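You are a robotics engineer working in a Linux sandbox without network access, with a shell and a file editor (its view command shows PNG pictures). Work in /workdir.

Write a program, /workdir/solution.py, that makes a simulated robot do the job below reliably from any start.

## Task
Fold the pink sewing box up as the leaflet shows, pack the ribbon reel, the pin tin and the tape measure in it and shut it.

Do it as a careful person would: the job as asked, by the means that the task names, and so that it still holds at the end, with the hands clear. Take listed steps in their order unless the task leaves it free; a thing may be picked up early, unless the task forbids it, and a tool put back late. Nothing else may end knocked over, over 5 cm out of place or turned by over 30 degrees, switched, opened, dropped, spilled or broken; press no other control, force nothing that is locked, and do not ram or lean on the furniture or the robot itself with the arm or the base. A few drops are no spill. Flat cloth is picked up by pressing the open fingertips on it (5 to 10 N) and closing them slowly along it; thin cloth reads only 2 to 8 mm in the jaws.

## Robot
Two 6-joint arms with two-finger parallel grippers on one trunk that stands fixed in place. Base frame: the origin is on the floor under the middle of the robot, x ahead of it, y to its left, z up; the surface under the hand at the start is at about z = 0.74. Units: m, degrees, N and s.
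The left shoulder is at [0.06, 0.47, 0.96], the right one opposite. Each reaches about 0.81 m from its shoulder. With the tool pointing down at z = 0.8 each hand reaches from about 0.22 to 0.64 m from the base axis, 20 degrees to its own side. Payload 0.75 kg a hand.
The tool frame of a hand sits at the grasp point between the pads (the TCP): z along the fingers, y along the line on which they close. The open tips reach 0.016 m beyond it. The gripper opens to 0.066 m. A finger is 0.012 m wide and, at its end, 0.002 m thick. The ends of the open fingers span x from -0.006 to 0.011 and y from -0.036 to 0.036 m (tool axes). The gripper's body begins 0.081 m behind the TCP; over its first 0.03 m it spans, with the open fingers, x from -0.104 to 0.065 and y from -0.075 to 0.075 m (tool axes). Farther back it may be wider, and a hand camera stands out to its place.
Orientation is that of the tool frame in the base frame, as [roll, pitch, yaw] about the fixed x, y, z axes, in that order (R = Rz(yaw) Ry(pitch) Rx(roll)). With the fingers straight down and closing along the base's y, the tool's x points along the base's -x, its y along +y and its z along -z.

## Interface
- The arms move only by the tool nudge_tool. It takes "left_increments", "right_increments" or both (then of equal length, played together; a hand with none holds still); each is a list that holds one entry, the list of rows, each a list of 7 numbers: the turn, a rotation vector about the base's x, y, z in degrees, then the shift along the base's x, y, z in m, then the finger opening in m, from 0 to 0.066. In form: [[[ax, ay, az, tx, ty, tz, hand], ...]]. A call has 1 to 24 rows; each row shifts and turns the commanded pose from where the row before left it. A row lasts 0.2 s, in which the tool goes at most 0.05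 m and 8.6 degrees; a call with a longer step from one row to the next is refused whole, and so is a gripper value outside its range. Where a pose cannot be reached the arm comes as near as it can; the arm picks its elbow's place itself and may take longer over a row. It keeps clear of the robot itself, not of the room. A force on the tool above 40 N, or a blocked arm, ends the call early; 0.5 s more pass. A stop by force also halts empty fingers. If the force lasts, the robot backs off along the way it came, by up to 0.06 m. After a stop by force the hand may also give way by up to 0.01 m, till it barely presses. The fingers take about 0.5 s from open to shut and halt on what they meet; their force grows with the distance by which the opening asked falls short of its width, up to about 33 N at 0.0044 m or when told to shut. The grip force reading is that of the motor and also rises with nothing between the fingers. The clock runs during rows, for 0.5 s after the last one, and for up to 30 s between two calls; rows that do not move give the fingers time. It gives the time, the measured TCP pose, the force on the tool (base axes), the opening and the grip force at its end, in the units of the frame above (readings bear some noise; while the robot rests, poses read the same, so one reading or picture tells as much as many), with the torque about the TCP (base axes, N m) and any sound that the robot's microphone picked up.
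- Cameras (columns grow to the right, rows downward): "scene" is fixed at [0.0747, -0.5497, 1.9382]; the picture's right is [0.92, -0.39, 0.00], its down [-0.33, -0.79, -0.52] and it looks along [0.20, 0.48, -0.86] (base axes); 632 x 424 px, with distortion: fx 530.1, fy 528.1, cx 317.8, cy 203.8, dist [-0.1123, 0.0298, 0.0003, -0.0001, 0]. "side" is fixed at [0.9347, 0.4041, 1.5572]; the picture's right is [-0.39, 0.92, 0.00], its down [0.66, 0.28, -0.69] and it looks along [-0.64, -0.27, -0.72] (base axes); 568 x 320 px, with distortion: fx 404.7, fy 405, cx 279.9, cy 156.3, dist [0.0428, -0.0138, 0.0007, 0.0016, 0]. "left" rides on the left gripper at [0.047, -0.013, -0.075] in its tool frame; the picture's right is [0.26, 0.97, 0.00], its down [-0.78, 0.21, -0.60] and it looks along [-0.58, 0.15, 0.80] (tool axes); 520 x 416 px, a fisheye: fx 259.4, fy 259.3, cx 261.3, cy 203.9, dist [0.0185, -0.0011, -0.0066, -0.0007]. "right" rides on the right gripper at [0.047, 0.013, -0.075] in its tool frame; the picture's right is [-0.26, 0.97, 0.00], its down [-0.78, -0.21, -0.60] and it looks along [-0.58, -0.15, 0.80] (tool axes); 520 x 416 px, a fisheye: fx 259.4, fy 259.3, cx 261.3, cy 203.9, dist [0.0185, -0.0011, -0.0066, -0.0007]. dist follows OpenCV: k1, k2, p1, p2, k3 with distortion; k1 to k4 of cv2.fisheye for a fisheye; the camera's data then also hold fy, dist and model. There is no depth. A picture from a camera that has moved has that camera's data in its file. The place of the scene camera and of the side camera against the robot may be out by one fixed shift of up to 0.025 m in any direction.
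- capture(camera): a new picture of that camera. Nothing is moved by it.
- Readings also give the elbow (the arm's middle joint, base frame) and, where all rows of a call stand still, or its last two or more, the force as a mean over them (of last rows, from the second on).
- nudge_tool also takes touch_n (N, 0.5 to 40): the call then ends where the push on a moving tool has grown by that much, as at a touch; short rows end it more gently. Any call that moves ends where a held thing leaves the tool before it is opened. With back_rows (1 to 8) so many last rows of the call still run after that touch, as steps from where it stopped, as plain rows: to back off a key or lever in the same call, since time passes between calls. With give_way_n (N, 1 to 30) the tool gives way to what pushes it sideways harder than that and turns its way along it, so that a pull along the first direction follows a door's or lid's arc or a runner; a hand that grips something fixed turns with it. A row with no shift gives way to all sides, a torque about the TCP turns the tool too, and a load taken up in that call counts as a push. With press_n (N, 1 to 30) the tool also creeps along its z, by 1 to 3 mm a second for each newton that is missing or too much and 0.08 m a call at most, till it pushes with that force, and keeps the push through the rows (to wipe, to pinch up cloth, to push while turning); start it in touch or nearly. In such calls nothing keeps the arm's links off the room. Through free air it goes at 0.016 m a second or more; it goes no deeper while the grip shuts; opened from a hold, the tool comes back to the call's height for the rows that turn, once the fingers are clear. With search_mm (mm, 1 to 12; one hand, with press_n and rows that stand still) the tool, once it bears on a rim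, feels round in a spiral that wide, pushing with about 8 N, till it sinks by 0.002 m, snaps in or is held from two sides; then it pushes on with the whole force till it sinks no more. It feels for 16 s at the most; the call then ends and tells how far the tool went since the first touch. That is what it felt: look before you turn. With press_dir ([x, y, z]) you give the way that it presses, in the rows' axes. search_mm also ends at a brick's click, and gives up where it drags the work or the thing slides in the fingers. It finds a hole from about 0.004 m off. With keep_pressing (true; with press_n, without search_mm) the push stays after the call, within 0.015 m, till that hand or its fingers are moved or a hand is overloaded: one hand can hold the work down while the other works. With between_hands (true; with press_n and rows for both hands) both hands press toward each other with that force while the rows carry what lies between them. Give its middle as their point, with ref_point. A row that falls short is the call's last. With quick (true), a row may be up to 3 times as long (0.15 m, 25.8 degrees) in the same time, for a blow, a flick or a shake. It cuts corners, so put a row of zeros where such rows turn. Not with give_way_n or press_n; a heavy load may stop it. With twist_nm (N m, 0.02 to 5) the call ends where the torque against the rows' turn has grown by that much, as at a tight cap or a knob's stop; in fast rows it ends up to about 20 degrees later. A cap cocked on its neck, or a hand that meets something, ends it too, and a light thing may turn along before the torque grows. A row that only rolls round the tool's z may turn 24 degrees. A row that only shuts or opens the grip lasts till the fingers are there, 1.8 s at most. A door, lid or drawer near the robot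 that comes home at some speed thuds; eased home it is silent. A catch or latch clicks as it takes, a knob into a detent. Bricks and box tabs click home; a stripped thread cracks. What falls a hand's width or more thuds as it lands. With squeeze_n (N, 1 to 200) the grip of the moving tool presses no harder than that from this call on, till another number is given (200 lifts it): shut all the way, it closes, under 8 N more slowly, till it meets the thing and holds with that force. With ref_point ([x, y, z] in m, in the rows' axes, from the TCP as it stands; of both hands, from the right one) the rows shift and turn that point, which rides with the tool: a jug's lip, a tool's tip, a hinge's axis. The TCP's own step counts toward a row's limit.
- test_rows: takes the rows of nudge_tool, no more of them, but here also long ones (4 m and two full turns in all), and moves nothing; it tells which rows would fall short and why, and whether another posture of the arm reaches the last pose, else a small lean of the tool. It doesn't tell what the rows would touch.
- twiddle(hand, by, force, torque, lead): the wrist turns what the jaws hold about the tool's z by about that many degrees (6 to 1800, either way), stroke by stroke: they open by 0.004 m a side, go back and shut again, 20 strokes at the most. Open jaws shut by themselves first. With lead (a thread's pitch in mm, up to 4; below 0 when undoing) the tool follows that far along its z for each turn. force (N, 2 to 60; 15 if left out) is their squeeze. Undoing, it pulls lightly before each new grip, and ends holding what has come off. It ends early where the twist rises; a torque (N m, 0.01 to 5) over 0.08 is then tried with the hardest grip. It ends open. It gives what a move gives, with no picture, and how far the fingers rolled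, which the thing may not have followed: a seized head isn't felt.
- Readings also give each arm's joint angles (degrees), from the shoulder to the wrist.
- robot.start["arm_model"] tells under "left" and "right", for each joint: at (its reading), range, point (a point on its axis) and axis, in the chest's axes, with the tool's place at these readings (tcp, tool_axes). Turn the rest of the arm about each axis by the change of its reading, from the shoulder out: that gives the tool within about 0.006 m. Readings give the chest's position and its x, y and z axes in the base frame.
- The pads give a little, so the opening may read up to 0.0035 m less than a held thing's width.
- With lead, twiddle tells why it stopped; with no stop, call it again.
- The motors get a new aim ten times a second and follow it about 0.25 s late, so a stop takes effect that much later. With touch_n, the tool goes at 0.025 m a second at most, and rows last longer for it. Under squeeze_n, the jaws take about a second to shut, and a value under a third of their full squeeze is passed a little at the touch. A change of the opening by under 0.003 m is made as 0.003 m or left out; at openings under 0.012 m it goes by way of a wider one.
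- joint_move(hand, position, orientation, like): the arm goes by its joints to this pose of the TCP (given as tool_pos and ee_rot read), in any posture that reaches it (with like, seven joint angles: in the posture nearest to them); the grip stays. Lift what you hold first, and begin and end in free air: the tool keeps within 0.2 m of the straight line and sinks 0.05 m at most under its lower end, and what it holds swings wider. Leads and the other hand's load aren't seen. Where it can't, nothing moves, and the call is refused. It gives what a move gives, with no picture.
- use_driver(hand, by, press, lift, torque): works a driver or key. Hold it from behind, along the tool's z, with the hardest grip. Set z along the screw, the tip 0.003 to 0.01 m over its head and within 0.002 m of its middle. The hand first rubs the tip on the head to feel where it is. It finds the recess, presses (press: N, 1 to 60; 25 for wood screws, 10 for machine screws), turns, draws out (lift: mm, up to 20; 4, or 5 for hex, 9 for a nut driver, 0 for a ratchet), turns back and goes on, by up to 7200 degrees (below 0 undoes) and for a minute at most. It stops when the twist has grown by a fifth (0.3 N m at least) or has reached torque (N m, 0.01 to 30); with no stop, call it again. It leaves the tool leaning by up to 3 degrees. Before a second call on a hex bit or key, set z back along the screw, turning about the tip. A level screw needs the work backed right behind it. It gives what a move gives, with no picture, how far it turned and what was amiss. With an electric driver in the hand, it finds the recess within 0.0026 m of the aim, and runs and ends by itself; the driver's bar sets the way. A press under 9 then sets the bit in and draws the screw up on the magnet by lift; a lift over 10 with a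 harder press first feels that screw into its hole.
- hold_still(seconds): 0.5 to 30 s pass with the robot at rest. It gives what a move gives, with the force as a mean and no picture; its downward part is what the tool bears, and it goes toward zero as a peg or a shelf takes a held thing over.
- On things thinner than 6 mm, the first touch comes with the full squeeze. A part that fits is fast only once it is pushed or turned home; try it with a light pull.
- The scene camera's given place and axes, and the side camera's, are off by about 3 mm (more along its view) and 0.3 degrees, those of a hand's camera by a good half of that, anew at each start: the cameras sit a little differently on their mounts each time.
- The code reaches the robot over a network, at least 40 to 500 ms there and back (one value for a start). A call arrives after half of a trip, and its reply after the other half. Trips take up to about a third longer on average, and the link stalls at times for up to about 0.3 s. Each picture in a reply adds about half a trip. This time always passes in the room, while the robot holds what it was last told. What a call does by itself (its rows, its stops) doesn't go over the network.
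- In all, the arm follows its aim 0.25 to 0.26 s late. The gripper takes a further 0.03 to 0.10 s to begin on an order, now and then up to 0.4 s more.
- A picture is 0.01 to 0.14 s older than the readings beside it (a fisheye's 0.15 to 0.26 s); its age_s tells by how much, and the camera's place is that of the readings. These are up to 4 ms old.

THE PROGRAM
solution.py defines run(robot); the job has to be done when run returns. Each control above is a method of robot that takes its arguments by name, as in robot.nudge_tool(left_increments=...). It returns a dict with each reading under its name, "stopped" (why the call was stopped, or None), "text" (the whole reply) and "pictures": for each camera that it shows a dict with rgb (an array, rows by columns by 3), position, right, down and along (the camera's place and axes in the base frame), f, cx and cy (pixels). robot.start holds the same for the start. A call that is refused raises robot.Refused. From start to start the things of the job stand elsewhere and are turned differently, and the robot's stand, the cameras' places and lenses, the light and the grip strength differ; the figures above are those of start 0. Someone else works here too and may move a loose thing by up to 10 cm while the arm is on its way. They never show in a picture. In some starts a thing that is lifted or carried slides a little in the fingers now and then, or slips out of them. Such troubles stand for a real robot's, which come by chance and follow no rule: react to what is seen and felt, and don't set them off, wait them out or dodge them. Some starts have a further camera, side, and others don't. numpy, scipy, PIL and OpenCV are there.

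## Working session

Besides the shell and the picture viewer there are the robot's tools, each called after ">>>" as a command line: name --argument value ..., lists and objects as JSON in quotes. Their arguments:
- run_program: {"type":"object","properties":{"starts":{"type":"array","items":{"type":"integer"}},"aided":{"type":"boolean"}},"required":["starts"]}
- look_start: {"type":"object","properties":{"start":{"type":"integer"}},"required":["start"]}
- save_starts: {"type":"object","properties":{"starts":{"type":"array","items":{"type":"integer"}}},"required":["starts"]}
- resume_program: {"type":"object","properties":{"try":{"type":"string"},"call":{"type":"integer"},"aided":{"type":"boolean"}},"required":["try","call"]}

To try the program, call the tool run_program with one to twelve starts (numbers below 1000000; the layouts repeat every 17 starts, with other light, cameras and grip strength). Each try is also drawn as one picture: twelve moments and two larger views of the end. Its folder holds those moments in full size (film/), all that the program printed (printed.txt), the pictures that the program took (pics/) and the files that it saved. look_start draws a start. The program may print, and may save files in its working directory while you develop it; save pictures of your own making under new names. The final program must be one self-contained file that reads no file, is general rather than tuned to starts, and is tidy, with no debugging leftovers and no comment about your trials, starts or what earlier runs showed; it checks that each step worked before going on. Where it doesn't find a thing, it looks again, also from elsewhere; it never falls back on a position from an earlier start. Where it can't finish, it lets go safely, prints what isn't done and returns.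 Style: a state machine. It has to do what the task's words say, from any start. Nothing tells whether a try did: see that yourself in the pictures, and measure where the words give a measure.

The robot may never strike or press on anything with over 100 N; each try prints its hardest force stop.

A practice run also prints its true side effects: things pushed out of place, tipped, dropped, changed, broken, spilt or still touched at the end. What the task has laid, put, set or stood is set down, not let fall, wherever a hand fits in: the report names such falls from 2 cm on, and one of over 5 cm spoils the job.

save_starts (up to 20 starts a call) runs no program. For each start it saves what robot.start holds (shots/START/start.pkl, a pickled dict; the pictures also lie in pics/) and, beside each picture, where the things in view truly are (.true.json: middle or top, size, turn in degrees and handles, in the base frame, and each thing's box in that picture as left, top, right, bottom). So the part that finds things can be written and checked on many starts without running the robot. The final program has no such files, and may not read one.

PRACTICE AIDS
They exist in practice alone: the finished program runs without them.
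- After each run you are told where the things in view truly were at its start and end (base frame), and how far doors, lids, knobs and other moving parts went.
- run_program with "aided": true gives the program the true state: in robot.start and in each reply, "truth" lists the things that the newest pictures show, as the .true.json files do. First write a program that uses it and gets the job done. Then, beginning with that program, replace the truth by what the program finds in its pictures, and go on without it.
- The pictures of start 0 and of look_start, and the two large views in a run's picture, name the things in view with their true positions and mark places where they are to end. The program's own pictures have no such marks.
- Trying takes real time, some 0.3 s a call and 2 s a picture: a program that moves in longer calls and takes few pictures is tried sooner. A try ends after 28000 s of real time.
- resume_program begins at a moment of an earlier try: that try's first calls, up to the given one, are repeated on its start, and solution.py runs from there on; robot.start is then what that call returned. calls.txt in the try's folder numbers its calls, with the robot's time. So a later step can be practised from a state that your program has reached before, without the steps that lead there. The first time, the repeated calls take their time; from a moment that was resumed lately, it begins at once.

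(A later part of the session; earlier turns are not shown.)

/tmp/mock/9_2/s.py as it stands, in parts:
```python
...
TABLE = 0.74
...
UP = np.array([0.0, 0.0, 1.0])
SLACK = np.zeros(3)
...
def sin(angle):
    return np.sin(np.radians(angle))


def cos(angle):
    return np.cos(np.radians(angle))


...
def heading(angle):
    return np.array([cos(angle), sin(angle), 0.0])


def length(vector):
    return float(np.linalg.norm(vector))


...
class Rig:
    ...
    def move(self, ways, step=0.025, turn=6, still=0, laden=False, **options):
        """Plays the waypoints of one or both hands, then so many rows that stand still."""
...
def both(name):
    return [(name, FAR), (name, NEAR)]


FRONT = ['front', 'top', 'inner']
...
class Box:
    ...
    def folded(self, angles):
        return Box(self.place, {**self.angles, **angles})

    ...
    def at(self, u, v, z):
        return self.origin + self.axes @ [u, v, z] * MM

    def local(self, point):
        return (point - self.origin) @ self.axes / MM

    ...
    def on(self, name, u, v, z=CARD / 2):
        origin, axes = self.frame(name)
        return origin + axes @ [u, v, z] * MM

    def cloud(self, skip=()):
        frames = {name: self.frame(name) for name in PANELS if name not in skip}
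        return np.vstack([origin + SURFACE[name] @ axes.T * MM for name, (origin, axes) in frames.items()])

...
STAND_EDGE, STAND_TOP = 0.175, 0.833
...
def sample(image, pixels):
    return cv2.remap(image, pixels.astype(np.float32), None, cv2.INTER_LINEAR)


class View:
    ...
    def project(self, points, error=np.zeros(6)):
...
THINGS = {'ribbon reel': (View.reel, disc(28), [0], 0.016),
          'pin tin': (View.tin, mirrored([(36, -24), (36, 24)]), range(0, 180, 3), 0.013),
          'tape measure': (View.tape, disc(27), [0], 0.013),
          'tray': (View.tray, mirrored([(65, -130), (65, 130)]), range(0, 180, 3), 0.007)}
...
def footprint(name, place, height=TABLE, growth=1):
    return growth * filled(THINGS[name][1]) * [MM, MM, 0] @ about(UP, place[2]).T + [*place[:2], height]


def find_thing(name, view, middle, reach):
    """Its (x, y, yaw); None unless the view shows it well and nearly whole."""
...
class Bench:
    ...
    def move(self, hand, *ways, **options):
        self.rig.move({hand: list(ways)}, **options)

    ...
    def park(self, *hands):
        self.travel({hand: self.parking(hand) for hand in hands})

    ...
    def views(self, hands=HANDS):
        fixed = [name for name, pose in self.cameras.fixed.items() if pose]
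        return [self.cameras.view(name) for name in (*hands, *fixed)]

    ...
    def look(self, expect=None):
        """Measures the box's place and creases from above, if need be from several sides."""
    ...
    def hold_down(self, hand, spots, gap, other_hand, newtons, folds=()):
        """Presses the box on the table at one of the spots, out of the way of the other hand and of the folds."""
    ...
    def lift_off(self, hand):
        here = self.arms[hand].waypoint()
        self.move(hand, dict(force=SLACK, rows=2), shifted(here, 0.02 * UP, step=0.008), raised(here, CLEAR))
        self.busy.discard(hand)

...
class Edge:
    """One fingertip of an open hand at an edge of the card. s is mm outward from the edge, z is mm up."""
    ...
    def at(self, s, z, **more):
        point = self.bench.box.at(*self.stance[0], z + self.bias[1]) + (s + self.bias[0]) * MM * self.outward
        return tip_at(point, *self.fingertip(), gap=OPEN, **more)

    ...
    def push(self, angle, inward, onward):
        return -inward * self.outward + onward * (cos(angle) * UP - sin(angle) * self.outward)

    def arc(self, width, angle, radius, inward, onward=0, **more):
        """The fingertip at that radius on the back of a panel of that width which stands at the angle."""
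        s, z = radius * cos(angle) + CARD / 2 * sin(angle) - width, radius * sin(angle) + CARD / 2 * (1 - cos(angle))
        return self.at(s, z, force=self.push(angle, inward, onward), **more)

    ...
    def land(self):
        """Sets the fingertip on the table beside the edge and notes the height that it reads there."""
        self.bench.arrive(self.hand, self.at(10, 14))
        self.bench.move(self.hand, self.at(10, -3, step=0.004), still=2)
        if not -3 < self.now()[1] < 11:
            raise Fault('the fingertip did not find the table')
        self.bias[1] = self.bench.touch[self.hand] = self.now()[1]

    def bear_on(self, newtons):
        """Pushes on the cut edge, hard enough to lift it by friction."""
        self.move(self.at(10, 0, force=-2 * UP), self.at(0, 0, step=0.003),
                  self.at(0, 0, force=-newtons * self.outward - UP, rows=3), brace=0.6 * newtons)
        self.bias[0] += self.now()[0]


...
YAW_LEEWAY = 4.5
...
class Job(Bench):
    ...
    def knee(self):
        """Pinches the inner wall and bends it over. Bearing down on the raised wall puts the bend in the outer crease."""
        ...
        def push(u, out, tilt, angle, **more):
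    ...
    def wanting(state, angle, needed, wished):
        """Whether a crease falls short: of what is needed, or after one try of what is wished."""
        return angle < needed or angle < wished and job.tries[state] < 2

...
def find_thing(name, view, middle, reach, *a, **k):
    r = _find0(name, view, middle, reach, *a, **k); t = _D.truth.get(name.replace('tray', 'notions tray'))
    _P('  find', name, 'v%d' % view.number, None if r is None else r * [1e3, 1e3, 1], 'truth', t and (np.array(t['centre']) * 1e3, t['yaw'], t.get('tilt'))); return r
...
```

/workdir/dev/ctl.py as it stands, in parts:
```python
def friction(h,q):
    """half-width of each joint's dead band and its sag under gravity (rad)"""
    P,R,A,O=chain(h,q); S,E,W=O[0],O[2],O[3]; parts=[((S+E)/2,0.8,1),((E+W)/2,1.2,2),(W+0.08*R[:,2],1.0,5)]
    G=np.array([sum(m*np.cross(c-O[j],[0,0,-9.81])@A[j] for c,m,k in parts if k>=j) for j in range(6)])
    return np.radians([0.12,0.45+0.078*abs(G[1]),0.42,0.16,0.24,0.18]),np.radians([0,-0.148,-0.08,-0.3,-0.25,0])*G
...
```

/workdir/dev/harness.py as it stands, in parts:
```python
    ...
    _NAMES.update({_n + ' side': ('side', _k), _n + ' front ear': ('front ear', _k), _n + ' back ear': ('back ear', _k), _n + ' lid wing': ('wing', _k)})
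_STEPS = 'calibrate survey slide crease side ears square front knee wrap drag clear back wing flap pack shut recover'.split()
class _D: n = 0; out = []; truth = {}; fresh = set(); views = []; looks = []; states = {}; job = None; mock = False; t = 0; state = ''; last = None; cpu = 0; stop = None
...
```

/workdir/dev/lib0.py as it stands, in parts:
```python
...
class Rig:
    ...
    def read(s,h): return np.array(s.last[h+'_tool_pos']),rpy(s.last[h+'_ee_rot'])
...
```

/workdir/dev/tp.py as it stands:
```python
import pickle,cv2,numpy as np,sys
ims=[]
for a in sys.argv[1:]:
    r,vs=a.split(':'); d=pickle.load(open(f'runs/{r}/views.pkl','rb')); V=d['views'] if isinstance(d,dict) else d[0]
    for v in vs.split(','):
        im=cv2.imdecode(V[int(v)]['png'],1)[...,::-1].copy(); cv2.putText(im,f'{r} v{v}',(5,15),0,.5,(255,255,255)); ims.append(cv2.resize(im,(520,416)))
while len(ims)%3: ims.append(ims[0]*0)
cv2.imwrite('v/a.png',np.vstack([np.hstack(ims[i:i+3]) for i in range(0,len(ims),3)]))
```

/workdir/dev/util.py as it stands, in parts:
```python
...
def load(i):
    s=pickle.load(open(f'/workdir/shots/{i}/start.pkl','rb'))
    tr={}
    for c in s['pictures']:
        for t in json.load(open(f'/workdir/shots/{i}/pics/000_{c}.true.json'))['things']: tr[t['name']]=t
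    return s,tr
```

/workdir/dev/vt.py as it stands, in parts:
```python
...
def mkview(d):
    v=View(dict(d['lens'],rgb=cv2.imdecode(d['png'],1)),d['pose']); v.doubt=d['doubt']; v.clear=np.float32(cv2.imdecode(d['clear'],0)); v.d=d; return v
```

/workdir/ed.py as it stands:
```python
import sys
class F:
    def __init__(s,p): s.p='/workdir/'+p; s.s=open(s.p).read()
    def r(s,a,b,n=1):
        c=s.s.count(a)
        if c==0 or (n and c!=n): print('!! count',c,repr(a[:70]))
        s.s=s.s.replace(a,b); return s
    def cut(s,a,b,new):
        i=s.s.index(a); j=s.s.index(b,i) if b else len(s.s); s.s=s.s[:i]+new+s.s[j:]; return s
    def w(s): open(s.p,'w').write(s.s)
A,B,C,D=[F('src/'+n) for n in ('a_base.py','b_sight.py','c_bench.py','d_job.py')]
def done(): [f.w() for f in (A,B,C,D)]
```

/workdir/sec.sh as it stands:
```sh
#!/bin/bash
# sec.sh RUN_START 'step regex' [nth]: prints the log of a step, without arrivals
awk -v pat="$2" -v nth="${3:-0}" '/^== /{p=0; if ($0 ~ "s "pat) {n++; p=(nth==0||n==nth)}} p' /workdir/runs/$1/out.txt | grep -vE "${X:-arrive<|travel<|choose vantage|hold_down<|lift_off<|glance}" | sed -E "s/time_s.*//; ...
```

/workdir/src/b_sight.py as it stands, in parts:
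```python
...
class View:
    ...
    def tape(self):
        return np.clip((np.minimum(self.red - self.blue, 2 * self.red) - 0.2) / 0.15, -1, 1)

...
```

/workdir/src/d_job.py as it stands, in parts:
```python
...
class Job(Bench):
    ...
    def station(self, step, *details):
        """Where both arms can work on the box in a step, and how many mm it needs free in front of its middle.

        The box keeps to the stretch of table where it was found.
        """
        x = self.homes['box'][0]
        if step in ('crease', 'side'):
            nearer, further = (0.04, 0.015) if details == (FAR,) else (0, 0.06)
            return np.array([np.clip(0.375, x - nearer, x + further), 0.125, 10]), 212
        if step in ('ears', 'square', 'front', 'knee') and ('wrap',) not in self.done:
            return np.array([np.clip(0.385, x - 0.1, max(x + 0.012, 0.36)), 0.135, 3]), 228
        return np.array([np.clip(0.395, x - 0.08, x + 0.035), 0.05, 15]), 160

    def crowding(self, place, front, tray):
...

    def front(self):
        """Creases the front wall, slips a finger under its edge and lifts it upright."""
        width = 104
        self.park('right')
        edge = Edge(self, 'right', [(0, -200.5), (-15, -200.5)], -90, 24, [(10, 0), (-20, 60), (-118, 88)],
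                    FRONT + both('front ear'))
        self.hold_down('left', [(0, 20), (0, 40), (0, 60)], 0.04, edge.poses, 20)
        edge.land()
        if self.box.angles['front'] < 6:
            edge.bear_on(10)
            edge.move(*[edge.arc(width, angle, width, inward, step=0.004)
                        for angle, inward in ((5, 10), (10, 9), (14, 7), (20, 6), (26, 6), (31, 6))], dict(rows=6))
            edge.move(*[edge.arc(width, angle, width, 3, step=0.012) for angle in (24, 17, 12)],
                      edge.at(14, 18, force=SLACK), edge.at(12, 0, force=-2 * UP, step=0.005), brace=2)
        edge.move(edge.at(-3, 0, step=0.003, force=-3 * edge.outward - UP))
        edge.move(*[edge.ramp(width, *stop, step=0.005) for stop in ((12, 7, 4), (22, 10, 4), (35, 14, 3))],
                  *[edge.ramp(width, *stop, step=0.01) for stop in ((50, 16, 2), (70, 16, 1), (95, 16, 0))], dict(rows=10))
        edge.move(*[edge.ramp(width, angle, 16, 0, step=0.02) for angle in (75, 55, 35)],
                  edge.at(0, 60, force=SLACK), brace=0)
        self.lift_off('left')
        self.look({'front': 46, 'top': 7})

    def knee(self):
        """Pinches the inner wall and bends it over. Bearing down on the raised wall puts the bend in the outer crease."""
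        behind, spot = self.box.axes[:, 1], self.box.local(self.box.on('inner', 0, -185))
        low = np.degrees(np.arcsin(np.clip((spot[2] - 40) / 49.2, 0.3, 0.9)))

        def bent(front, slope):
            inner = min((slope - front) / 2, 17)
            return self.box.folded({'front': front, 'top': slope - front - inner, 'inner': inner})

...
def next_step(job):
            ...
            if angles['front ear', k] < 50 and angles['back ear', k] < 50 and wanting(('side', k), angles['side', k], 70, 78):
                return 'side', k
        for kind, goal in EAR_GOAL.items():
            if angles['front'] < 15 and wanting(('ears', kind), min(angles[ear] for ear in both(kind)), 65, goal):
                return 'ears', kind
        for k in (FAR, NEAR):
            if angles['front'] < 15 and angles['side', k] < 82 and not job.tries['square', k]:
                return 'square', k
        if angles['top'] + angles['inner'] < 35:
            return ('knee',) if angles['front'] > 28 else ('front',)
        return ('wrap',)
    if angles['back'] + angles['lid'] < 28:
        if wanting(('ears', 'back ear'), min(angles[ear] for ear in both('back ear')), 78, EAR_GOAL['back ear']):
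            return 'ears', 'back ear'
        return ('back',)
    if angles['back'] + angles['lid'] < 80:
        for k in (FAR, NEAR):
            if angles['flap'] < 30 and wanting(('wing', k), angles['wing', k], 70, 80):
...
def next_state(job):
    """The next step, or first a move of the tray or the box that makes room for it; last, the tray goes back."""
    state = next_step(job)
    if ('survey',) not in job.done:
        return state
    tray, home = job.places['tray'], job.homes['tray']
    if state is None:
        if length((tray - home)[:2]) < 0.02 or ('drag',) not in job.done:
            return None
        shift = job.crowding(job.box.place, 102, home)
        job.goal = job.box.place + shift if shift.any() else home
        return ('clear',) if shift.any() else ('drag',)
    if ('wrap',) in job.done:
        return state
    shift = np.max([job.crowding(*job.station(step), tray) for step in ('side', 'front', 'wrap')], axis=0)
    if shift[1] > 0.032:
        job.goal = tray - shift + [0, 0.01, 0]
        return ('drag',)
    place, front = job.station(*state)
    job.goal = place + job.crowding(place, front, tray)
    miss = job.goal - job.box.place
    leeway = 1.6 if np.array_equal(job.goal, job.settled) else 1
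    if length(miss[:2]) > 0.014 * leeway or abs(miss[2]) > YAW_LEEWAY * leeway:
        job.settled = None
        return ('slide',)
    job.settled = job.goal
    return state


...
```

View /workdir/v/a.png

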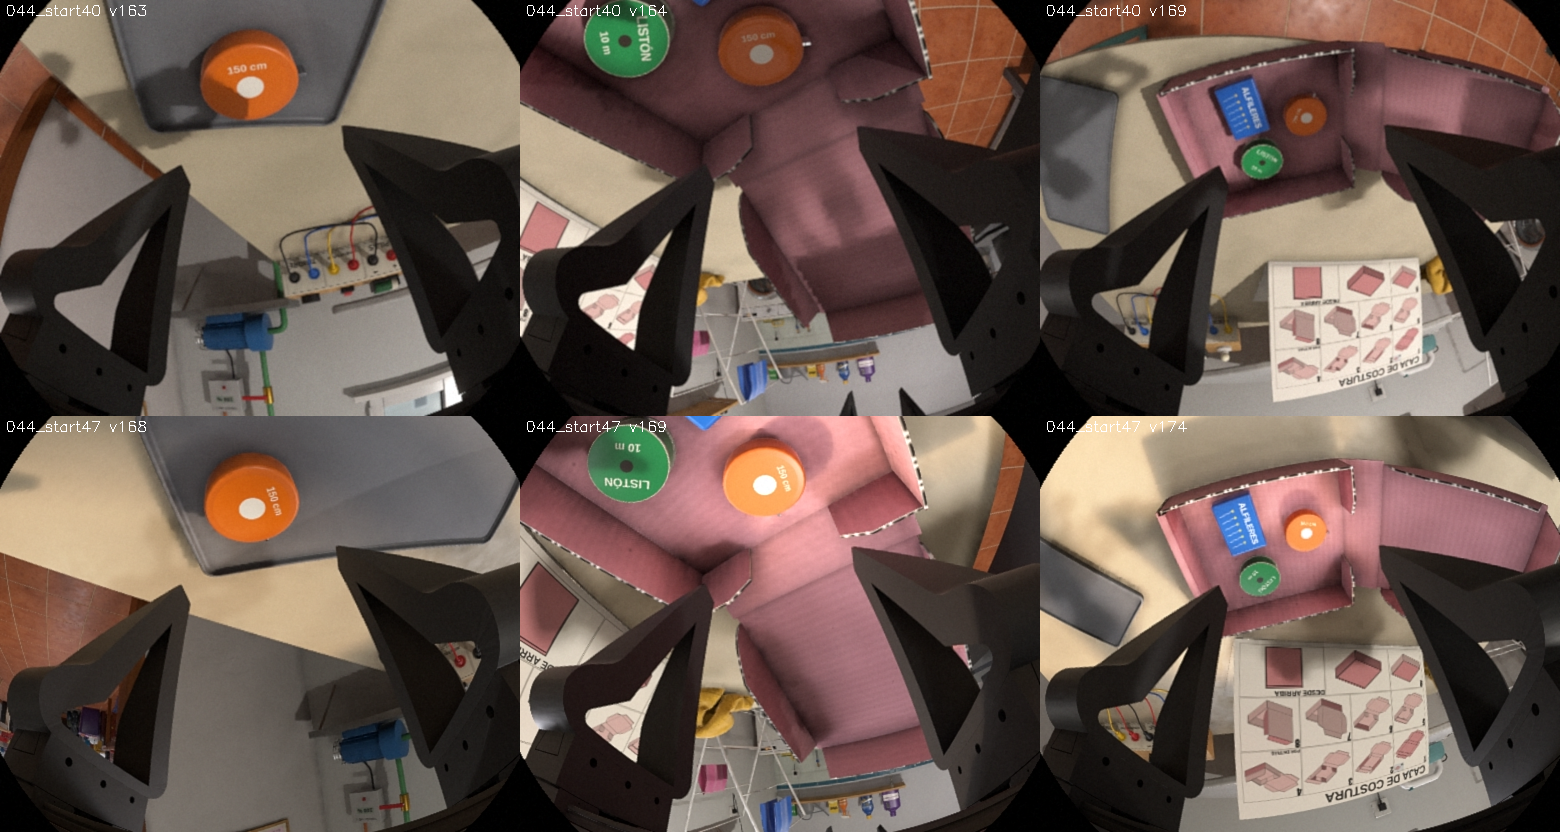

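```bash
cd /workdir; cat > dev/fstat.py <<'EOF'
exec(open('dev/vt.py').read())
import re
rows={}
for run in sorted(glob.glob('runs/04[2-9]_*')+glob.glob('runs/05*_*')):
    try: txt=open(run+'/out.txt').read()
    except: continue
    L=pickle.load(open(run+'/views.pkl','rb')); V=L['views'] if isinstance(L,dict) else L[0]
    for name,n in re.findall(r'find (\S+ \S+) v(\d+)',txt):
        d=V[int(n)]; v=mkview(d); t=d['truth'][name]; c=np.array([*t['centre'][:2],t['yaw']])
        h=TABLE+THINGS[name][3]
        ins=v.project(footprint(name,c,TABLE+.02,.7))[None]; out=v.project(np.array([[*c[:2],TABLE+.004]+.042*heading(a) for a in range(0,360,10)]))[None]
        inbox=c[1]>-0.08
        r=find_thing(name,v,c+[.01,.01,0],.03)
        rows.setdefault((name,inbox),[]).append([np.median(sample(v.red,ins)),np.median(sample(v.blue,ins)),np.median(sample(v.red,out)),np.median(sample(v.blue,out)),np.nan if r is None else 1e3*length((r-c)[:2]),globals().get('LAST',0)])
np.set_printoptions(precision=2)
for k,r in rows.items():
    r=np.array(r,float); print(k,len(r),'miss',np.isnan(r[:,4]).sum()); print(np.nanpercentile(r,[0,10,50,90,100],axis=0).T.round(2).tolist())
EOF
python3 dev/fstat.py; W=230 ./sec.sh 044_start38 'back' 3;  W=230 ./sec.sh 044_start37 'back' 2; for s in 36 40 43 45 47 48; do W=200 ./sec.sh 044_start$s 'back' 2 | sed -n 2,5p; done
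```

```text
('ribbon reel', np.False_) 54 miss 3
[[-1.13, -1.06, -0.93, -0.62, 0.0], [-0.55, -0.41, -0.37, -0.19, 0.01], [-0.1, -0.09, -0.08, -0.05, 0.0], [-0.01, 0.1, 0.16, 0.18, 0.21], [0.0, 2.0, 4.24, 8.49, 10.3], [0.0, 0.0, 0.0, 0.0, 0.0]]
('ribbon reel', np.True_) 12 miss 0
[[-1.1, -1.07, -0.77, -0.63, -0.32], [-0.39, -0.38, -0.23, -0.16, -0.02], [0.0, 0.0, 0.13, 0.27, 0.34], [0.0, 0.0, 0.11, 0.21, 0.23], [1.41, 2.02, 7.66, 11.95, 12.81], [0.0, 0.0, 0.0, 0.0, 0.0]]
('pin tin', np.False_) 52 miss 2
[[-0.89, -0.72, -0.62, -0.49, -0.16], [0.33, 0.6, 0.66, 0.71, 0.8], [-0.11, -0.09, -0.07, -0.06, -0.05], [0.16, 0.17, 0.18, 0.2, 0.22], [1.0, 2.21, 4.0, 7.88, 10.3], [0.0, 0.0, 0.0, 0.0, 0.0]]
('pin tin', np.True_) 12 miss 0
[[-0.84, -0.8, -0.69, -0.61, -0.38], [0.58, 0.65, 0.72, 0.76, 0.78], [0.23, 0.23, 0.25, 0.27, 0.28], [0.2, 0.2, 0.22, 0.24, 0.27], [1.41, 2.0, 4.62, 9.78, 15.65], [0.0, 0.0, 0.0, 0.0, 0.0]]
('tape measure', np.False_) 49 miss 1
[[0.35, 0.45, 0.59, 0.63, 0.64], [-1.07, -1.0, -0.74, -0.38, -0.07], [-0.09, -0.07, -0.06, -0.04, 0.03], [0.01, 0.14, 0.16, 0.18, 0.19], [0.0, 2.0, 3.61, 10.44, 15.26], [0.0, 0.0, 0.0, 0.0, 0.0]]
('tape measure', np.True_) 32 miss 17
[[0.26, 0.32, 0.5, 0.62, 0.63], [-0.85, -0.57, -0.42, -0.28, -0.14], [-0.05, 0.24, 0.29, 0.35, 0.35], [0.15, 0.18, 0.2, 0.23, 0.24], [2.83, 3.59, 5.83, 9.48, 13.15], [0.0, 0.0, 0.0, 0.0, 0.0]]
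== call 381 614s back 
   choose __init__<back:1473 left [[0 370] 36 8 90] 11 stand 
  382 619s back:1477 |R [-19 -97 24] e[-2 -1 0] F[9 11 -5] w8.4 || box+[-1 -3 0] tilt6 ba:-3
  385 627s back:1479 |L [6 320 41] e[0 1 -1] F[-6 4 6] w66.0 |R [-19 -98 24] e[-2 -2 0] F[8 9 -3] w8.4 || tilt6
  386 629s back:1480 |L [6 294 142] e[0 -2 -1] F[0 0 -8] w65.8 |R [-20 -97 23] e[-3 -4 0] F[-6 -10 13] w8.4 || fl:21
  388 637s back:1482 |L [6 -19 266] e[0 -2 -3] F[-4 12 -4] w65.8 |R [-20 -97 23] e[-3 -4 0] F[-7 -9 12] w8.4 || ba:-0
  389 642s back:1483 |L [5 275 297] e[-1 0 -3] F[2 -1 -7] w65.8 |R [-20 -97 23] e[-3 -4 0] F[-7 -9 13] w8.4 ||
  LOOK 18 v135 share 0.81  (356 42 14.1) d(2 2 0.1) fr:91/90 to:89/83 in:91/98 ba:-4/-0 li:8?0 fl:0?21 s+:92/90 f+:95?90 b+:87/90 s-:90/90 f-:90/90 b-:87/88
== call 406 666s back 
   choose __init__<back:1473 left [[0 370] 36 20 90] 14 elbow 
  407 671s back:1477 |R [-25 -97 24] e[-1 0 0] F[12 9 -2] w8.5 || tilt6 ba:-2
  410 678s back:1479 |L [4 322 41] e[-2 3 -2] F[-6 4 5] w65.8 |R [-24 -99 24] e[0 -2 0] F[10 5 -2] w8.5 || box+[2 -2 0] tilt5
  411 680s back:1480 |L [4 296 144] e[-1 0 0] F[0 1 -5] w65.8 |R [-24 -98 24] e[-1 -4 0] F[-7 -9 14] w8.5 || li:14
  413 689s back:1482 |L [3 -17 268] e[-3 -1 -2] F[-4 13 -4] w65.8 |R [-24 -97 24] e[-1 -3 -1] F[-7 -7 14] w8.5 || li:22
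  414 694s back:1483 |L [5 276 300] e[-1 1 -1] F[2 1 -7] w65.7 |R [-24 -97 24] e[-1 -3 -1] F[-8 -8 14] w8.5 || ba:38 li:8
  LOOK 19 v145 share 0.84  (403 50 14.4) d(-2 2 0.4) fr:91/90 to:91/81 in:91/100 ba:38/38 li:8?8 s+:90/89 f+:88?90 b+:89/88 s-:89/89 f-:90/90 b-:90/90 w-:9?1
   choose __init__<back:1473 left [[0 370] 36 20 90] 18 elbow 
  353 597s back:1477 |R [0 -96 23] e[1 2 1] F[12 10 1] w8.6 || box+[2 2 -1] tilt7 ba:-2
  357 605s back:1479 |L [6 321 41] e[1 2 -2] F[-5 4 3] w65.9 |R [2 -99 22] e[3 -1 0] F[11 8 -1] w8.6 || box+[3 -2 0] tilt6
  358 607s back:1480 |L [5 295 142] e[0 -1 -1] F[1 3 -6] w65.9 |R [-1 -96 21] e[0 -1 0] F[-10 -9 6] w8.6 || box+[-3 0 -1] tilt2 li:14
   choose __init__<back:1473 left [[0 370] 36 20 90] 23 elbow 
  373 666s back:1477 |R [3 -99 23] e[-1 -1 0] F[11 9 0] w8.4 || box+[2 -1 0] tilt7 ba:-2
  375 672s back:1479 |L [6 320 42] e[0 1 -1] F[-6 3 5] w65.9 |R [5 -101 23] e[1 -3 0] F[10 6 -1] w8.4 || box+[2 -3 0] tilt6
  376 674s back:1480 |L [4 295 143] e[-1 -2 0] F[1 2 -7] w65.9 |R [4 -99 22] e[1 -4 0] F[-10 -10 12] w8.4 || tilt2 li:14
   choose __init__<back:1473 left [[0 370] 36 20 90] 20 elbow 
  348 580s back:1477 |R [-4 -97 20] e[1 -1 0] F[11 11 1] w8.3 || box+[2 -2 0] tilt6 ba:-2
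  352 588s back:1479 |L [3 320 42] e[-2 1 -2] F[-5 3 5] w66.0 |R [-3 -101 20] e[3 -4 0] F[9 7 1] w8.3 || box+[3 -3 -1] tilt6
  353 591s back:1480 |L [3 295 143] e[-2 -2 0] F[0 2 -6] w66.0 |R [-3 -98 20] e[2 -4 0] F[-6 -9 10] w8.3 || li:14
   choose __init__<back:1473 left [[0 370] 36 20 90] 24 stand 
  419 765s back:1477 |R [1 -95 24] e[-1 1 0] F[13 12 0] w8.6 || box+[2 1 -1] tilt6 ba:-2
  422 772s back:1479 |L [6 321 43] e[1 2 0] F[-3 5 -6] w66.0 |R [3 -99 24] e[1 -2 0] F[12 8 0] w8.6 || box+[3 -2 0] tilt6
  423 775s back:1480 |L [5 296 142] e[-1 -1 -1] F[2 -1 -7] w66.0 |R [2 -95 24] e[0 -2 0] F[-13 -14 12] w8.6 || tilt2 li:13
   choose ears:1312 left [0 10 127 0] 14 straight 
  251 411s ears:1321 |L [-62 65 29] e[1 3 -3] F[-4 9 2] w0.0 |R [3 -55 7] e[0 1 1] F[5 7 20] w40.0 || b-:146
  253 420s ears:1324 |L [-65 127 97] e[-1 2 -3] F[-1 1 -7] w0.0 |R [3 -55 7] e[0 1 1] F[5 8 20] w40.0 || s-:78 b-:87
  LOOK 11 v98 share 0.87  (359 130 4.0) d(-8 -2 -0.0) s+:79/80 f+:-7/-6 b+:91/90 s-:78/78 f-:-8/-8 b-:86/87
   choose __init__<back:1473 left [[0 370] 36 20 90] 25 elbow 
  409 648s back:1477 |R [-7 -96 16] e[-1 0 0] F[10 9 -1] w8.3 || box+[2 -1 -1] tilt6 ba:-2
  412 654s back:1479 |L [6 324 42] e[0 5 -1] F[-6 10 5] w66.0 |R [-4 -101 16] e[2 -5 0] F[9 3 0] w8.3 || box+[5 -4 0] tilt6
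  413 657s back:1480 |L [3 296 145] e[-2 -1 2] F[0 1 -8] w65.8 |R [-3 -98 16] e[3 -4 0] F[-8 -10 15] w8.3 || box+[1 2 0] li:14
```

```bash
cd /workdir; python3 dev/tp.py 044_start38:127,129,130,131,133,134; sed -n 330,470p src/a_base.py
```

```text
    def at(self, u, v, z):
        return self.origin + self.axes @ [u, v, z] * MM

    def local(self, point):
        return (point - self.origin) @ self.axes / MM

    def frame(self, name):
        """Origin and axes that take the flat blank's coordinates to where this panel is."""
        parent, at, way, _ = PANELS[name]
        if parent is None:
            return self.origin, self.axes
        origin, axes = self.frame(parent)
        fold, pivot = about([way[1], -way[0], 0], self.angles[name]), np.array([*at, CARD / 2]) * MM
        return origin + axes @ (pivot - fold @ pivot), axes @ fold

    def on(self, name, u, v, z=CARD / 2):
        origin, axes = self.frame(name)
        return origin + axes @ [u, v, z] * MM

    def cloud(self, skip=()):
        frames = {name: self.frame(name) for name in PANELS if name not in skip}
        return np.vstack([origin + SURFACE[name] @ axes.T * MM for name, (origin, axes) in frames.items()])

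    def toward(self, hand):
        """Azimuth of that hand's shoulder."""
        return bearing(*self.local(SHOULDER[hand])[:2])

    def leaning(self, tilt, azimuth, roll=0):
        """Attitude of a hand whose wrist leans toward the azimuth; with no roll its camera is on that side."""
        return self.axes @ about(UP, azimuth) @ about([0, 1, 0], tilt) @ about(UP, roll) @ np.diag([1.0, -1, -1])

    def pinch(self, name, u, v, azimuth, flip, back=0, **more):
        """Waypoint with the fingers on both faces of a panel, pointing along the azimuth on the blank."""
        ahead, closing = heading(azimuth), flip * UP
        tool = self.frame(name)[1] @ np.column_stack([np.cross(closing, ahead), closing, ahead])
        return dict(p=self.on(name, u, v) - back * MM * tool[:, 2], R=tool, **more)


# ---------------------------------------------------------------- room for the hands

def cage(*spans):
    """Points along the edges of a block."""
    grid = np.stack(np.meshgrid(*[np.linspace(a, b, max(2, int((b - a) / 14) + 1)) for a, b in spans]), -1)
    grid = grid.reshape(-1, 3)
    return grid[sum(np.isin(grid[:, axis], span) for axis, span in enumerate(spans)) > 1]


# The gripper in mm: along the tool's x, along its y, and back from the fingertips.
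BODY = np.vstack([cage((-35, 30), (-76, 76), (88, 125)), cage((-112, -35), (-24, 24), (112, 160)),
                  cage((30, 65), (-25, 25), (85, 125)), cage((-32, 32), (-32, 32), (125, 250))])
FINGER = np.array([(x * (6 + 21 * min(z / 57, 1)), y * (2 + 24 * min(z / 57, 1)), z)
                   for z in range(0, 90, 12) for x in (-1, 0, 1) for y in (0, 1)])
STAND_EDGE, STAND_TOP = 0.175, 0.833


def hand_cloud(way):
    finger = FINGER + [0, way['gap'] / 2 / MM, 0]
    return way['p'] + np.vstack([BODY, finger, finger * [1, -1, 1]]) * [MM, MM, -MM] @ way['R'].T


def tip_at(point, tool, y=0, x=0, **more):
    """Waypoint that puts the spot (x, y), in mm across the fingertips, on the point."""
    return dict(p=point - tool @ [x, y, 0] * MM, R=tool, **more)


def shifted(way, shift, **more):
    return dict(way, p=way['p'] + shift, **more)


def raised(way, height, **more):
    return shifted(way, max(0, height - way['p'][2]) * UP, **more)


class Room:
    """Tells by how much (in mm, or as if) a pose of one hand keeps off things and off its arm's limits."""

    def __init__(self, arm, things, other_hand, leaflet):
        self.arm, self.leaflet = arm, leaflet
        self.things = cKDTree(np.reshape(things, (-1, 3)))
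        self.other = cKDTree(np.reshape([hand_cloud(way) for way in other_hand], (-1, 3)))

    def ahead(self, cloud):
        return (self.leaflet + sin(15) * (cloud[:, 2] - TABLE) - cloud[:, 0]) / MM

    def shyness(self, way):
        """A cost for coming near the leaflet, which may stand askew."""
        cloud = hand_cloud(way)
        return 3 - (self.ahead(cloud) - 300 * np.clip(0.06 - cloud[:, 1], 0, 0.17)).min() / 20

    def margins(self, way):
        hand, place, tool = self.arm.hand, way['p'], way['R']
        q = joints_for(hand, place - TCP_TO_TIPS * tool[:, 2], tool)
        if q is None:
            return {'reach': -99}
        shoulder, elbow, wrist = chain(hand, q)[3][1:4]
        q, cloud = np.degrees(q - self.arm.offset), hand_cloud(way)

        def distance(tree, points):
            return tree.query(points, distance_upper_bound=0.07)[0].min() / MM

        reach = 572 - length(wrist - shoulder) / MM
        return {'reach': max(reach, reach / 4), 'shoulder': 4 * (65 - q[1]), 'elbow': 3 * (167 - q[2]),
                'straight': 2 * (q[4] - 12), 'wrist': 2 * (122 - q[4]), 'roll': 170 - max(abs(q[3]), abs(q[5])),
                'table': (cloud[:len(BODY), 2].min() - TABLE) / MM - 4, 'leaflet': self.ahead(cloud).min(),
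                'stand': np.maximum(cloud[:, 0] - STAND_EDGE, cloud[:, 2] - STAND_TOP).min() / MM,
                'hand': distance(self.other, cloud) - 14, 'things': distance(self.things, cloud) - 4,
                'forearm': distance(self.things, np.linspace(elbow, wrist, 10)) - 45}

    def choose(self, options, poses, enough=10):
        """Of options (cost, *arguments), the arguments whose poses leave the most room for their cost."""
        best, room, chosen, known = -np.inf, -np.inf, None, {}
        for cost, *arguments in sorted(options, key=lambda option: option[0]):
            if enough - cost <= best:
                break
            least, shyness = enough, 0
            for way in poses(*arguments):
                key = (way['p'].tobytes(), way['R'].tobytes(), way['gap'])
                if key not in known:
                    known[key] = min(self.margins(way).values()), self.shyness(way)
                least, shyness = min(least, known[key][0]), max(shyness, known[key][1])
                if least - shyness - cost <= best or least < -4:
                    break
            else:
                best, room, chosen = least - shyness - cost, least, arguments
        if room < -4:
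            raise Fault(f'the {self.arm.hand} hand has no room')
        return chosen

    def lifted(self, way, height):
        """The waypoint raised to the height, or as far as the arm reaches."""
        while height > way['p'][2] and self.margins(raised(way, height))['reach'] < -5:
            height -= 0.01
        return raised(way, height)

    def route(self, way, lowest):
        """Up, across at the least height that is clear, and down to the waypoint."""
        arm, here, routes = self.arm, self.arm.waypoint(), []
        gap = max(way['gap'], arm.gap)
        for height in np.arange(lowest, 1.09, 0.04):
            ends = [dict(self.lifted(here, height), force=SLACK), dict(self.lifted(way, height), joints=True)]
```

View /workdir/v/a.png

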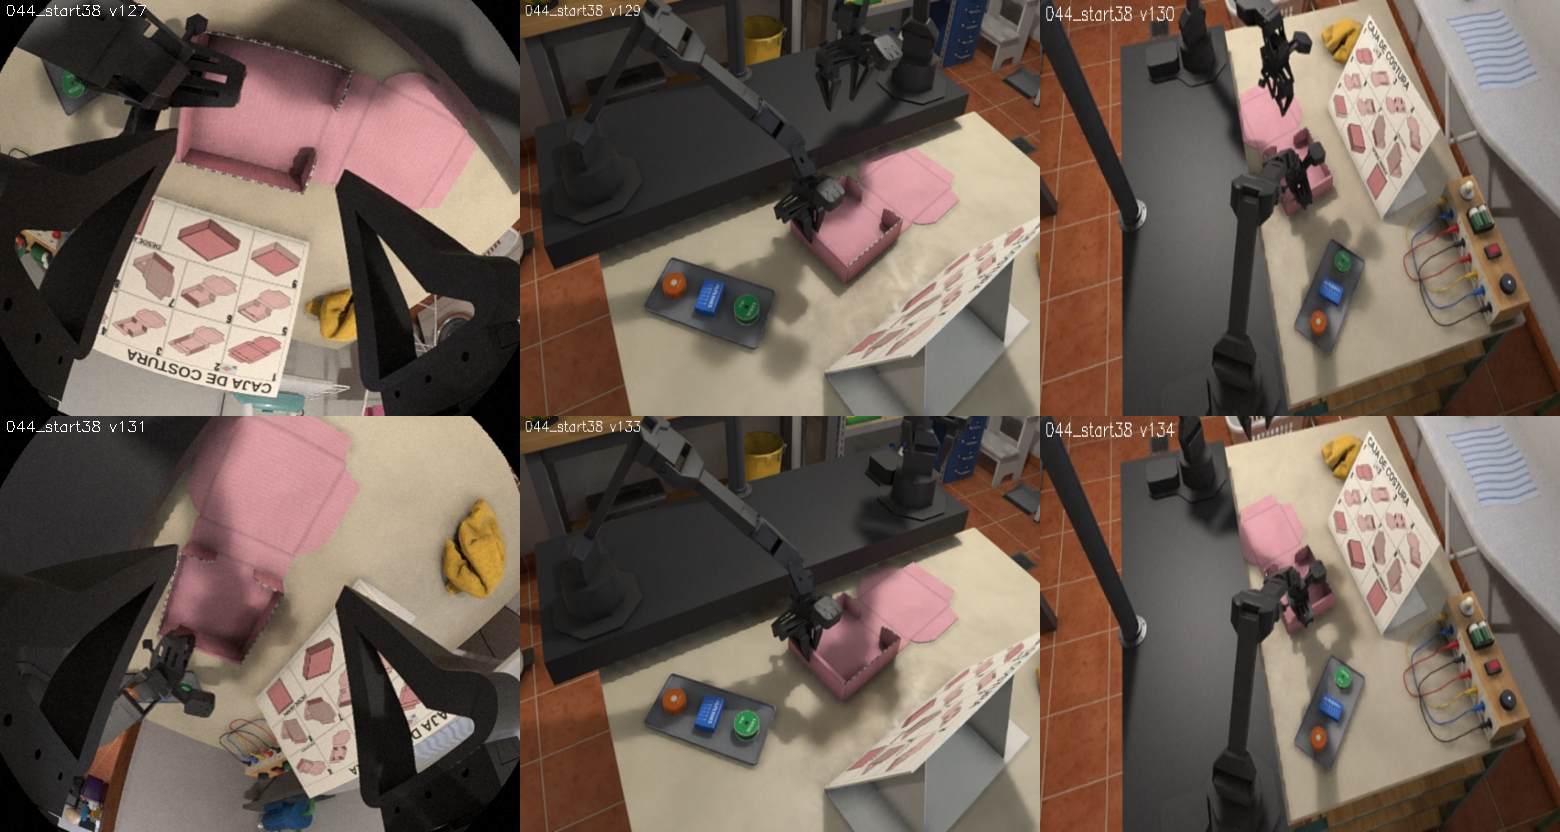

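```bash
cd /workdir; cat > _e.py <<'EOF'
from ed import *
B.r("""np.clip((np.minimum(self.red - self.blue, 2 * self.red) - 0.2) / 0.15, -1, 1)""","""np.clip(np.minimum(self.red - 0.11, 0.01 - self.blue) / 0.08, -1, 1)""")
D.r("""        return np.array([np.clip(0.395, x - 0.08, x + 0.035), 0.05, 15]), 160
""","""        x = np.clip(0.4, x - 0.08, x + 0.04)
        return np.array([x, 0.05, np.interp(x, [0.32, 0.4], [0, 15])]), 160
""")
D.r("""    if length(miss[:2]) > 0.014 * leeway or abs(miss[2]) > YAW_LEEWAY * leeway:
""","""    under_stand = state == ('wrap',) and job.box.cloud()[:, 0].min() < STAND_EDGE + 0.008
    if length(miss[:2]) > 0.014 * leeway or abs(miss[2]) > YAW_LEEWAY * leeway or under_stand:
""")
D.r("""('ears', 'square', 'front', 'knee')""","""('ears', 'square', 'kink', 'front', 'knee')""")
D.cut("    def front(self):","    def knee(self):",'''    def front_edge(self):
        self.park('right')
        edge = Edge(self, 'right', [(0, -200.5), (-15, -200.5)], -90, 24, [(10, 0), (-20, 60), (-122, 84)],
                    FRONT + both('front ear'))
        self.hold_down('left', [(0, 20), (0, 40), (0, 60)], 0.04, edge.poses, 20)
        edge.land()
        return edge

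    def kink(self):
        """Lifts the front edge by friction. The push keeps the front wall down, so the crease at its top gives."""
        width = 54.8
        edge = self.front_edge()
        edge.bear_on(10)
        edge.move(*[edge.arc(width, angle, width, inward, onward, step=0.003)
                    for angle, inward, onward in ((10, 10, 0), (20, 11, 0), (30, 12, -2), (42, 13, -5))], dict(rows=6))
        edge.move(*[edge.arc(width, angle, width, 4, step=0.006) for angle in (30, 20)],
                  edge.at(12, 22, force=SLACK), edge.at(12, 90), brace=0)
        self.lift_off('left')
        self.look({'top': 18})

    def front(self):
        """Slips a finger under the raised edge and lifts the front wall upright."""
        edge, angles = self.front_edge(), self.box.angles

        def under(front, strain, inward, **more):
            box = self.box.folded({'front': front, 'top': angles['top'] + 12 * strain, 'inner': angles['inner'] + 8 * strain})
            _, v, z = box.local(box.on('inner', 0, -200.5, 0))
            slope = max(90 - edge.stance[1], sum(box.angles[name] for name in FRONT))
            return edge.at(-200.5 - v - 17 * cos(slope), max(z - 17 * sin(slope), 0), force=edge.push(front, inward, 2), **more)

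        edge.move(edge.at(-8, 0, step=0.003, force=-edge.outward - UP))
        edge.move(under(0, 0.5, 2, step=0.005), under(12, 1, 2, step=0.005),
                  *[under(front, 1, 0, step=0.01) for front in (30, 50, 70, 87)], dict(rows=10))
        edge.move(*[under(*stop, 0, step=0.02) for stop in ((70, 0.5), (50, 0), (30, 0))], edge.at(0, 60, force=SLACK))
        self.lift_off('left')
        self.look({'front': 46, 'top': angles['top']})

''')
D.r("""        if angles['top'] + angles['inner'] < 35:
""","""        if angles['front'] < 15 and wanting(('kink',), 2 * angles['front'] + angles['top'] + angles['inner'], 7, 11):
            return ('kink',)
        if angles['top'] + angles['inner'] < 38:
""")
done()
EOF
python3 _e.py; sed -i "s/square front knee/square kink front knee/" dev/harness.py; python3 dev/fstat.py | tail -4; cat build.py mockall.sh; grep -n "front\|knee" dev/mock*.py | head -20
```

```text
('tape measure', np.False_) 49 miss 1
[[0.35, 0.45, 0.59, 0.63, 0.64], [-1.07, -1.0, -0.74, -0.38, -0.07], [-0.09, -0.07, -0.06, -0.04, 0.03], [0.01, 0.14, 0.16, 0.18, 0.19], [0.0, 2.0, 3.16, 10.44, 14.42], [0.0, 0.0, 0.0, 0.0, 0.0]]
('tape measure', np.True_) 32 miss 0
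[[0.26, 0.32, 0.5, 0.62, 0.63], [-0.85, -0.57, -0.42, -0.28, -0.14], [-0.05, 0.24, 0.29, 0.35, 0.35], [0.15, 0.18, 0.2, 0.23, 0.24], [0.0, 1.04, 4.12, 7.91, 13.15], [0.0, 0.0, 0.0, 0.0, 0.0]]
"""build.py [final] [until=STEP] [faults=N] [resume=RUN:CALL] [out=FILE]"""
import sys,glob,pickle,base64,zlib
o=dict(a.split('=') if '=' in a else (a,1) for a in sys.argv[1:])
s='\n\n'.join(open(f).read().rstrip('\n')+'\n' for f in sorted(glob.glob('/workdir/src/*.py')))
if 'final' not in o:
    res=None
    if 'resume' in o:
        r,c=o['resume'].split(':'); d=sorted(glob.glob('/workdir/runs/'+r+'*'))[-1]
        res=base64.b64encode(zlib.compress(pickle.dumps(pickle.load(open(d+'/states.pkl','rb'))[int(c)]))).decode()
    s+=open('/workdir/dev/harness.py').read()+f"_UNTIL, _FAULTS, _RESUME = {o.get('until')!r}, {int(o.get('faults',99))}, {res!r}\n"
open(o.get('out','/workdir/solution.py'),'w').write(s)
#!/bin/bash
# mockall.sh [seed] [layouts]
S=${1:-0}; shift; LS=${@:-$(seq 0 16)}
export OMP_NUM_THREADS=1 OPENBLAS_NUM_THREADS=1
echo $LS | tr ' ' '\n' | xargs -P2 -I{} sh -c "python3 /workdir/dev/mock2.py {} $S >/dev/null"
for L in $LS; do echo "#$L $(grep -E '== call.*(slide|drag|clear)' /tmp/mock/${L}_$S/out.txt | sed "s/.*s \(.\).*\[/\1[/; s/\. */ /g" | tr '\n' ' ') $(grep '== end' /tmp/mock/${L}_$S/out.txt | cut -c8-)"; grep -E "!!" /tmp/mock/${L}_$S/out.txt | grep -v "FAULT.*XXX" | sed "s/:[0-9]*//; s/cpu.*//" | awk '!s[$0]++' | cut -c6-${W:-150} | head -${N:-6}; done
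```

```bash
cd /workdir; N=4 ./mockall.sh 0 2>&1 | grep -v 'notion right' | cut -c1-220
```

```text
#0 d[ 443 -214 -49 ] s[375 125 10 ] s[355 125 10 ] s[375 125 10 ] s[360 135 3 ] s[380 60 11 2] d[ 443 -184 -49 ]  call 275 817s cpu 9 (340 191 9.0)
oose plan_carry<pack right [-178 24 -10 46 235] 2 things 
#1 s[434 125 10 ] s[394 125 10 ] s[434 125 10 ] s[385 135 3 ] s[400 50 15 ]  call 257 751s cpu 6 (434 162 10.0)
#2 s[386 125 10 ] s[385 135 3 ] s[400 50 15 ]  call 250 737s cpu 7 (386 127 -16.0)
#3 s[462 125 10 ] s[422 125 10 ] s[462 125 10 ] s[385 135 3 ] s[400 50 15 ]  call 259 759s cpu 6 (462 97 13.0)
#4 s[375 125 10 ] s[341 125 10 ] s[375 125 10 ] s[360 135 3 ] s[366 50 8 6]  call 265 795s cpu 7 (326 126 20.0)
#5 s[375 125 10 ] s[367 135 3 ] s[395 50 14 1]  call 255 760s cpu 6 (355 100 15.0)
#6 d[ 435 -234 65 ] s[477 125 10 ] s[437 125 10 ] s[477 125 10 ] s[385 135 3 ] s[400 60 15 ] c[400 75 15 ] d[ 435 -164 65 ]  call 274 798s cpu 6 (477 201 -2.0)
#7 s[439 125 10 ] s[399 125 10 ] s[439 125 10 ] s[385 135 3 ] s[400 50 15 ]  call 259 762s cpu 6 (439 140 25.0)
#8 s[375 125 10 ] s[367 135 3 ] s[395 50 14 1]  call 255 756s cpu 6 (355 109 9.0)
#9 s[375 125 10 ] s[367 135 3 ] s[395 50 14 1]  call 254 757s cpu 7 (355 49 -3.0)
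 WARN arrive<ears {'leaflet right': 9}
 WARN ears {'leaflet right': 12}
#10 s[453 125 10 ] s[413 125 10 ] s[453 125 10 ] s[385 135 3 ] s[400 50 15 ]  call 258 755s cpu 7 (453 109 -3.0)
#11 s[459 125 10 ] s[419 125 10 ] s[459 125 10 ] s[385 135 3 ] s[400 70 15 ]  call 260 766s cpu 7 (459 173 -8.0)
#12 s[446 125 10 ] s[406 125 10 ] s[446 125 10 ] s[385 135 3 ] s[400 50 15 ]  call 258 755s cpu 6 (446 192 -2.0)
#13 s[375 125 10 ] s[362 135 3 ] s[390 50 13 1]  call 253 753s cpu 7 (350 156 28.0)
#14 s[478 135 10 ] s[438 130 10 ] s[478 135 10 ] s[385 145 3 ] s[400 65 15 ]  call 258 760s cpu 6 (478 197 -1.0)
#15 s[404 125 10 ] s[375 125 10 ] s[404 125 10 ] s[385 135 3 ] s[400 50 15 ]  call 258 761s cpu 6 (404 82 -2.0)
#16 d[ 434 -243 -123 ] s[500 125 10 ] s[460 125 10 ] s[500 125 10 ] s[400 135 3 ] s[420 60 15 ] c[420 130 15 ] d[ 434 -118 -123 ]  call 276 814s cpu 7 (500 267 -9.0)
```

```bash
cd /workdir; python3 build.py faults=1; cat >> solution.py <<'EOF'
def next_step(job):
    for s in (('calibrate',), ('survey',), ('kink',), ('front',)):
        if s not in job.done: return s
    raise _Stop
EOF
tail -40 dev/harness.py | head -40
```

```text
_find0 = find_thing
def find_thing(name, view, middle, reach, *a, **k):
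    r = _find0(name, view, middle, reach, *a, **k); t = _D.truth.get(name.replace('tray', 'notions tray'))
    _P('  find', name, 'v%d' % view.number, None if r is None else r * [1e3, 1e3, 1], 'truth', t and (np.array(t['centre']) * 1e3, t['yaw'], t.get('tilt'))); return r
class _Stop(Exception): pass
def _snapshot(job):
    return _copy.deepcopy(dict(n=_D.n, job={k: v for k, v in job.__dict__.items() if k not in ('rig', 'arms', 'cameras', 'box')}, box=job.box and (job.box.place, job.box.angles), arms={h: a.__dict__ for h, a in job.arms.items()},
                cameras={k: v for k, v in job.cameras.__dict__.items() if k not in ('rig', 'outline')}, clicks=job.rig.clicks, truth=_D.truth, last=_D.last))
def _stepper(name):
    f = getattr(Job, name)
    def _step(job, *a):
        if _sys._getframe(1).f_code.co_name != 'run': return f(job, *a)
        _D.state = ' '.join(map(str, (name, *a))); snap = _snapshot(job); snap['job']['tries'][(name, *a)] -= 1; _D.states[_D.n] = snap
        _P('== call %d %.0fs %s' % (_D.n, _D.t, _D.state), job.goal * [1e3, 1e3, 1] if name in ('slide', 'drag', 'clear') else '')
        if name == _UNTIL or name == 'recover' and job.tries['recover',] > _FAULTS: raise _Stop
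        try: return f(job, *a)
        except Fault as e: _P('   !! FAULT', _D.state, e, [x.lineno for x in _tb.extract_tb(e.__traceback__)][1:]); raise
    setattr(Job, name, _step)
for _n in _STEPS:
    if hasattr(Job, _n): _stepper(_n)
_init0 = Job.__init__
def _init(job, robot):
    st = _pk.loads(_z.decompress(_b64.b64decode(_RESUME))) if _RESUME else None
    if st:
        if 'left_tool_pos' not in robot.start: robot.start.update(st['last'])
        robot.start.setdefault('pictures', {})
    _init0(job, robot); _D.job = job
    if st:
        _D.n = st['n']; job.__dict__.update(st['job']); job.box = st['box'] and Box(*st['box']); job.cameras.__dict__.update(st['cameras']); job.rig.clicks = st['clicks']; _D.truth = {**st['truth'], **_D.truth}
        for h, a in job.arms.items(): a.__dict__.update(st['arms'][h])
Job.__init__ = _init
_run0 = run
def run(robot):
    try: _run0(_Counted(robot))
    except _Stop: _P('stopped for development')
    except Exception: _P('   !! CRASH', _tb.format_exc()); print(_tb.format_exc()[-200:])
    _P('== end call %d %.0fs cpu %.0f' % (_D.n, _D.t, _time.process_time()), _bs(_tbox()))
    open('out.txt', 'w').write('\n'.join(_D.out) + '\n')
    if not _D.mock:
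        _pk.dump(dict(views=_D.views, looks=_D.looks), open('views.pkl', 'wb')); _pk.dump(_D.states, open('states.pkl', 'wb'))
```

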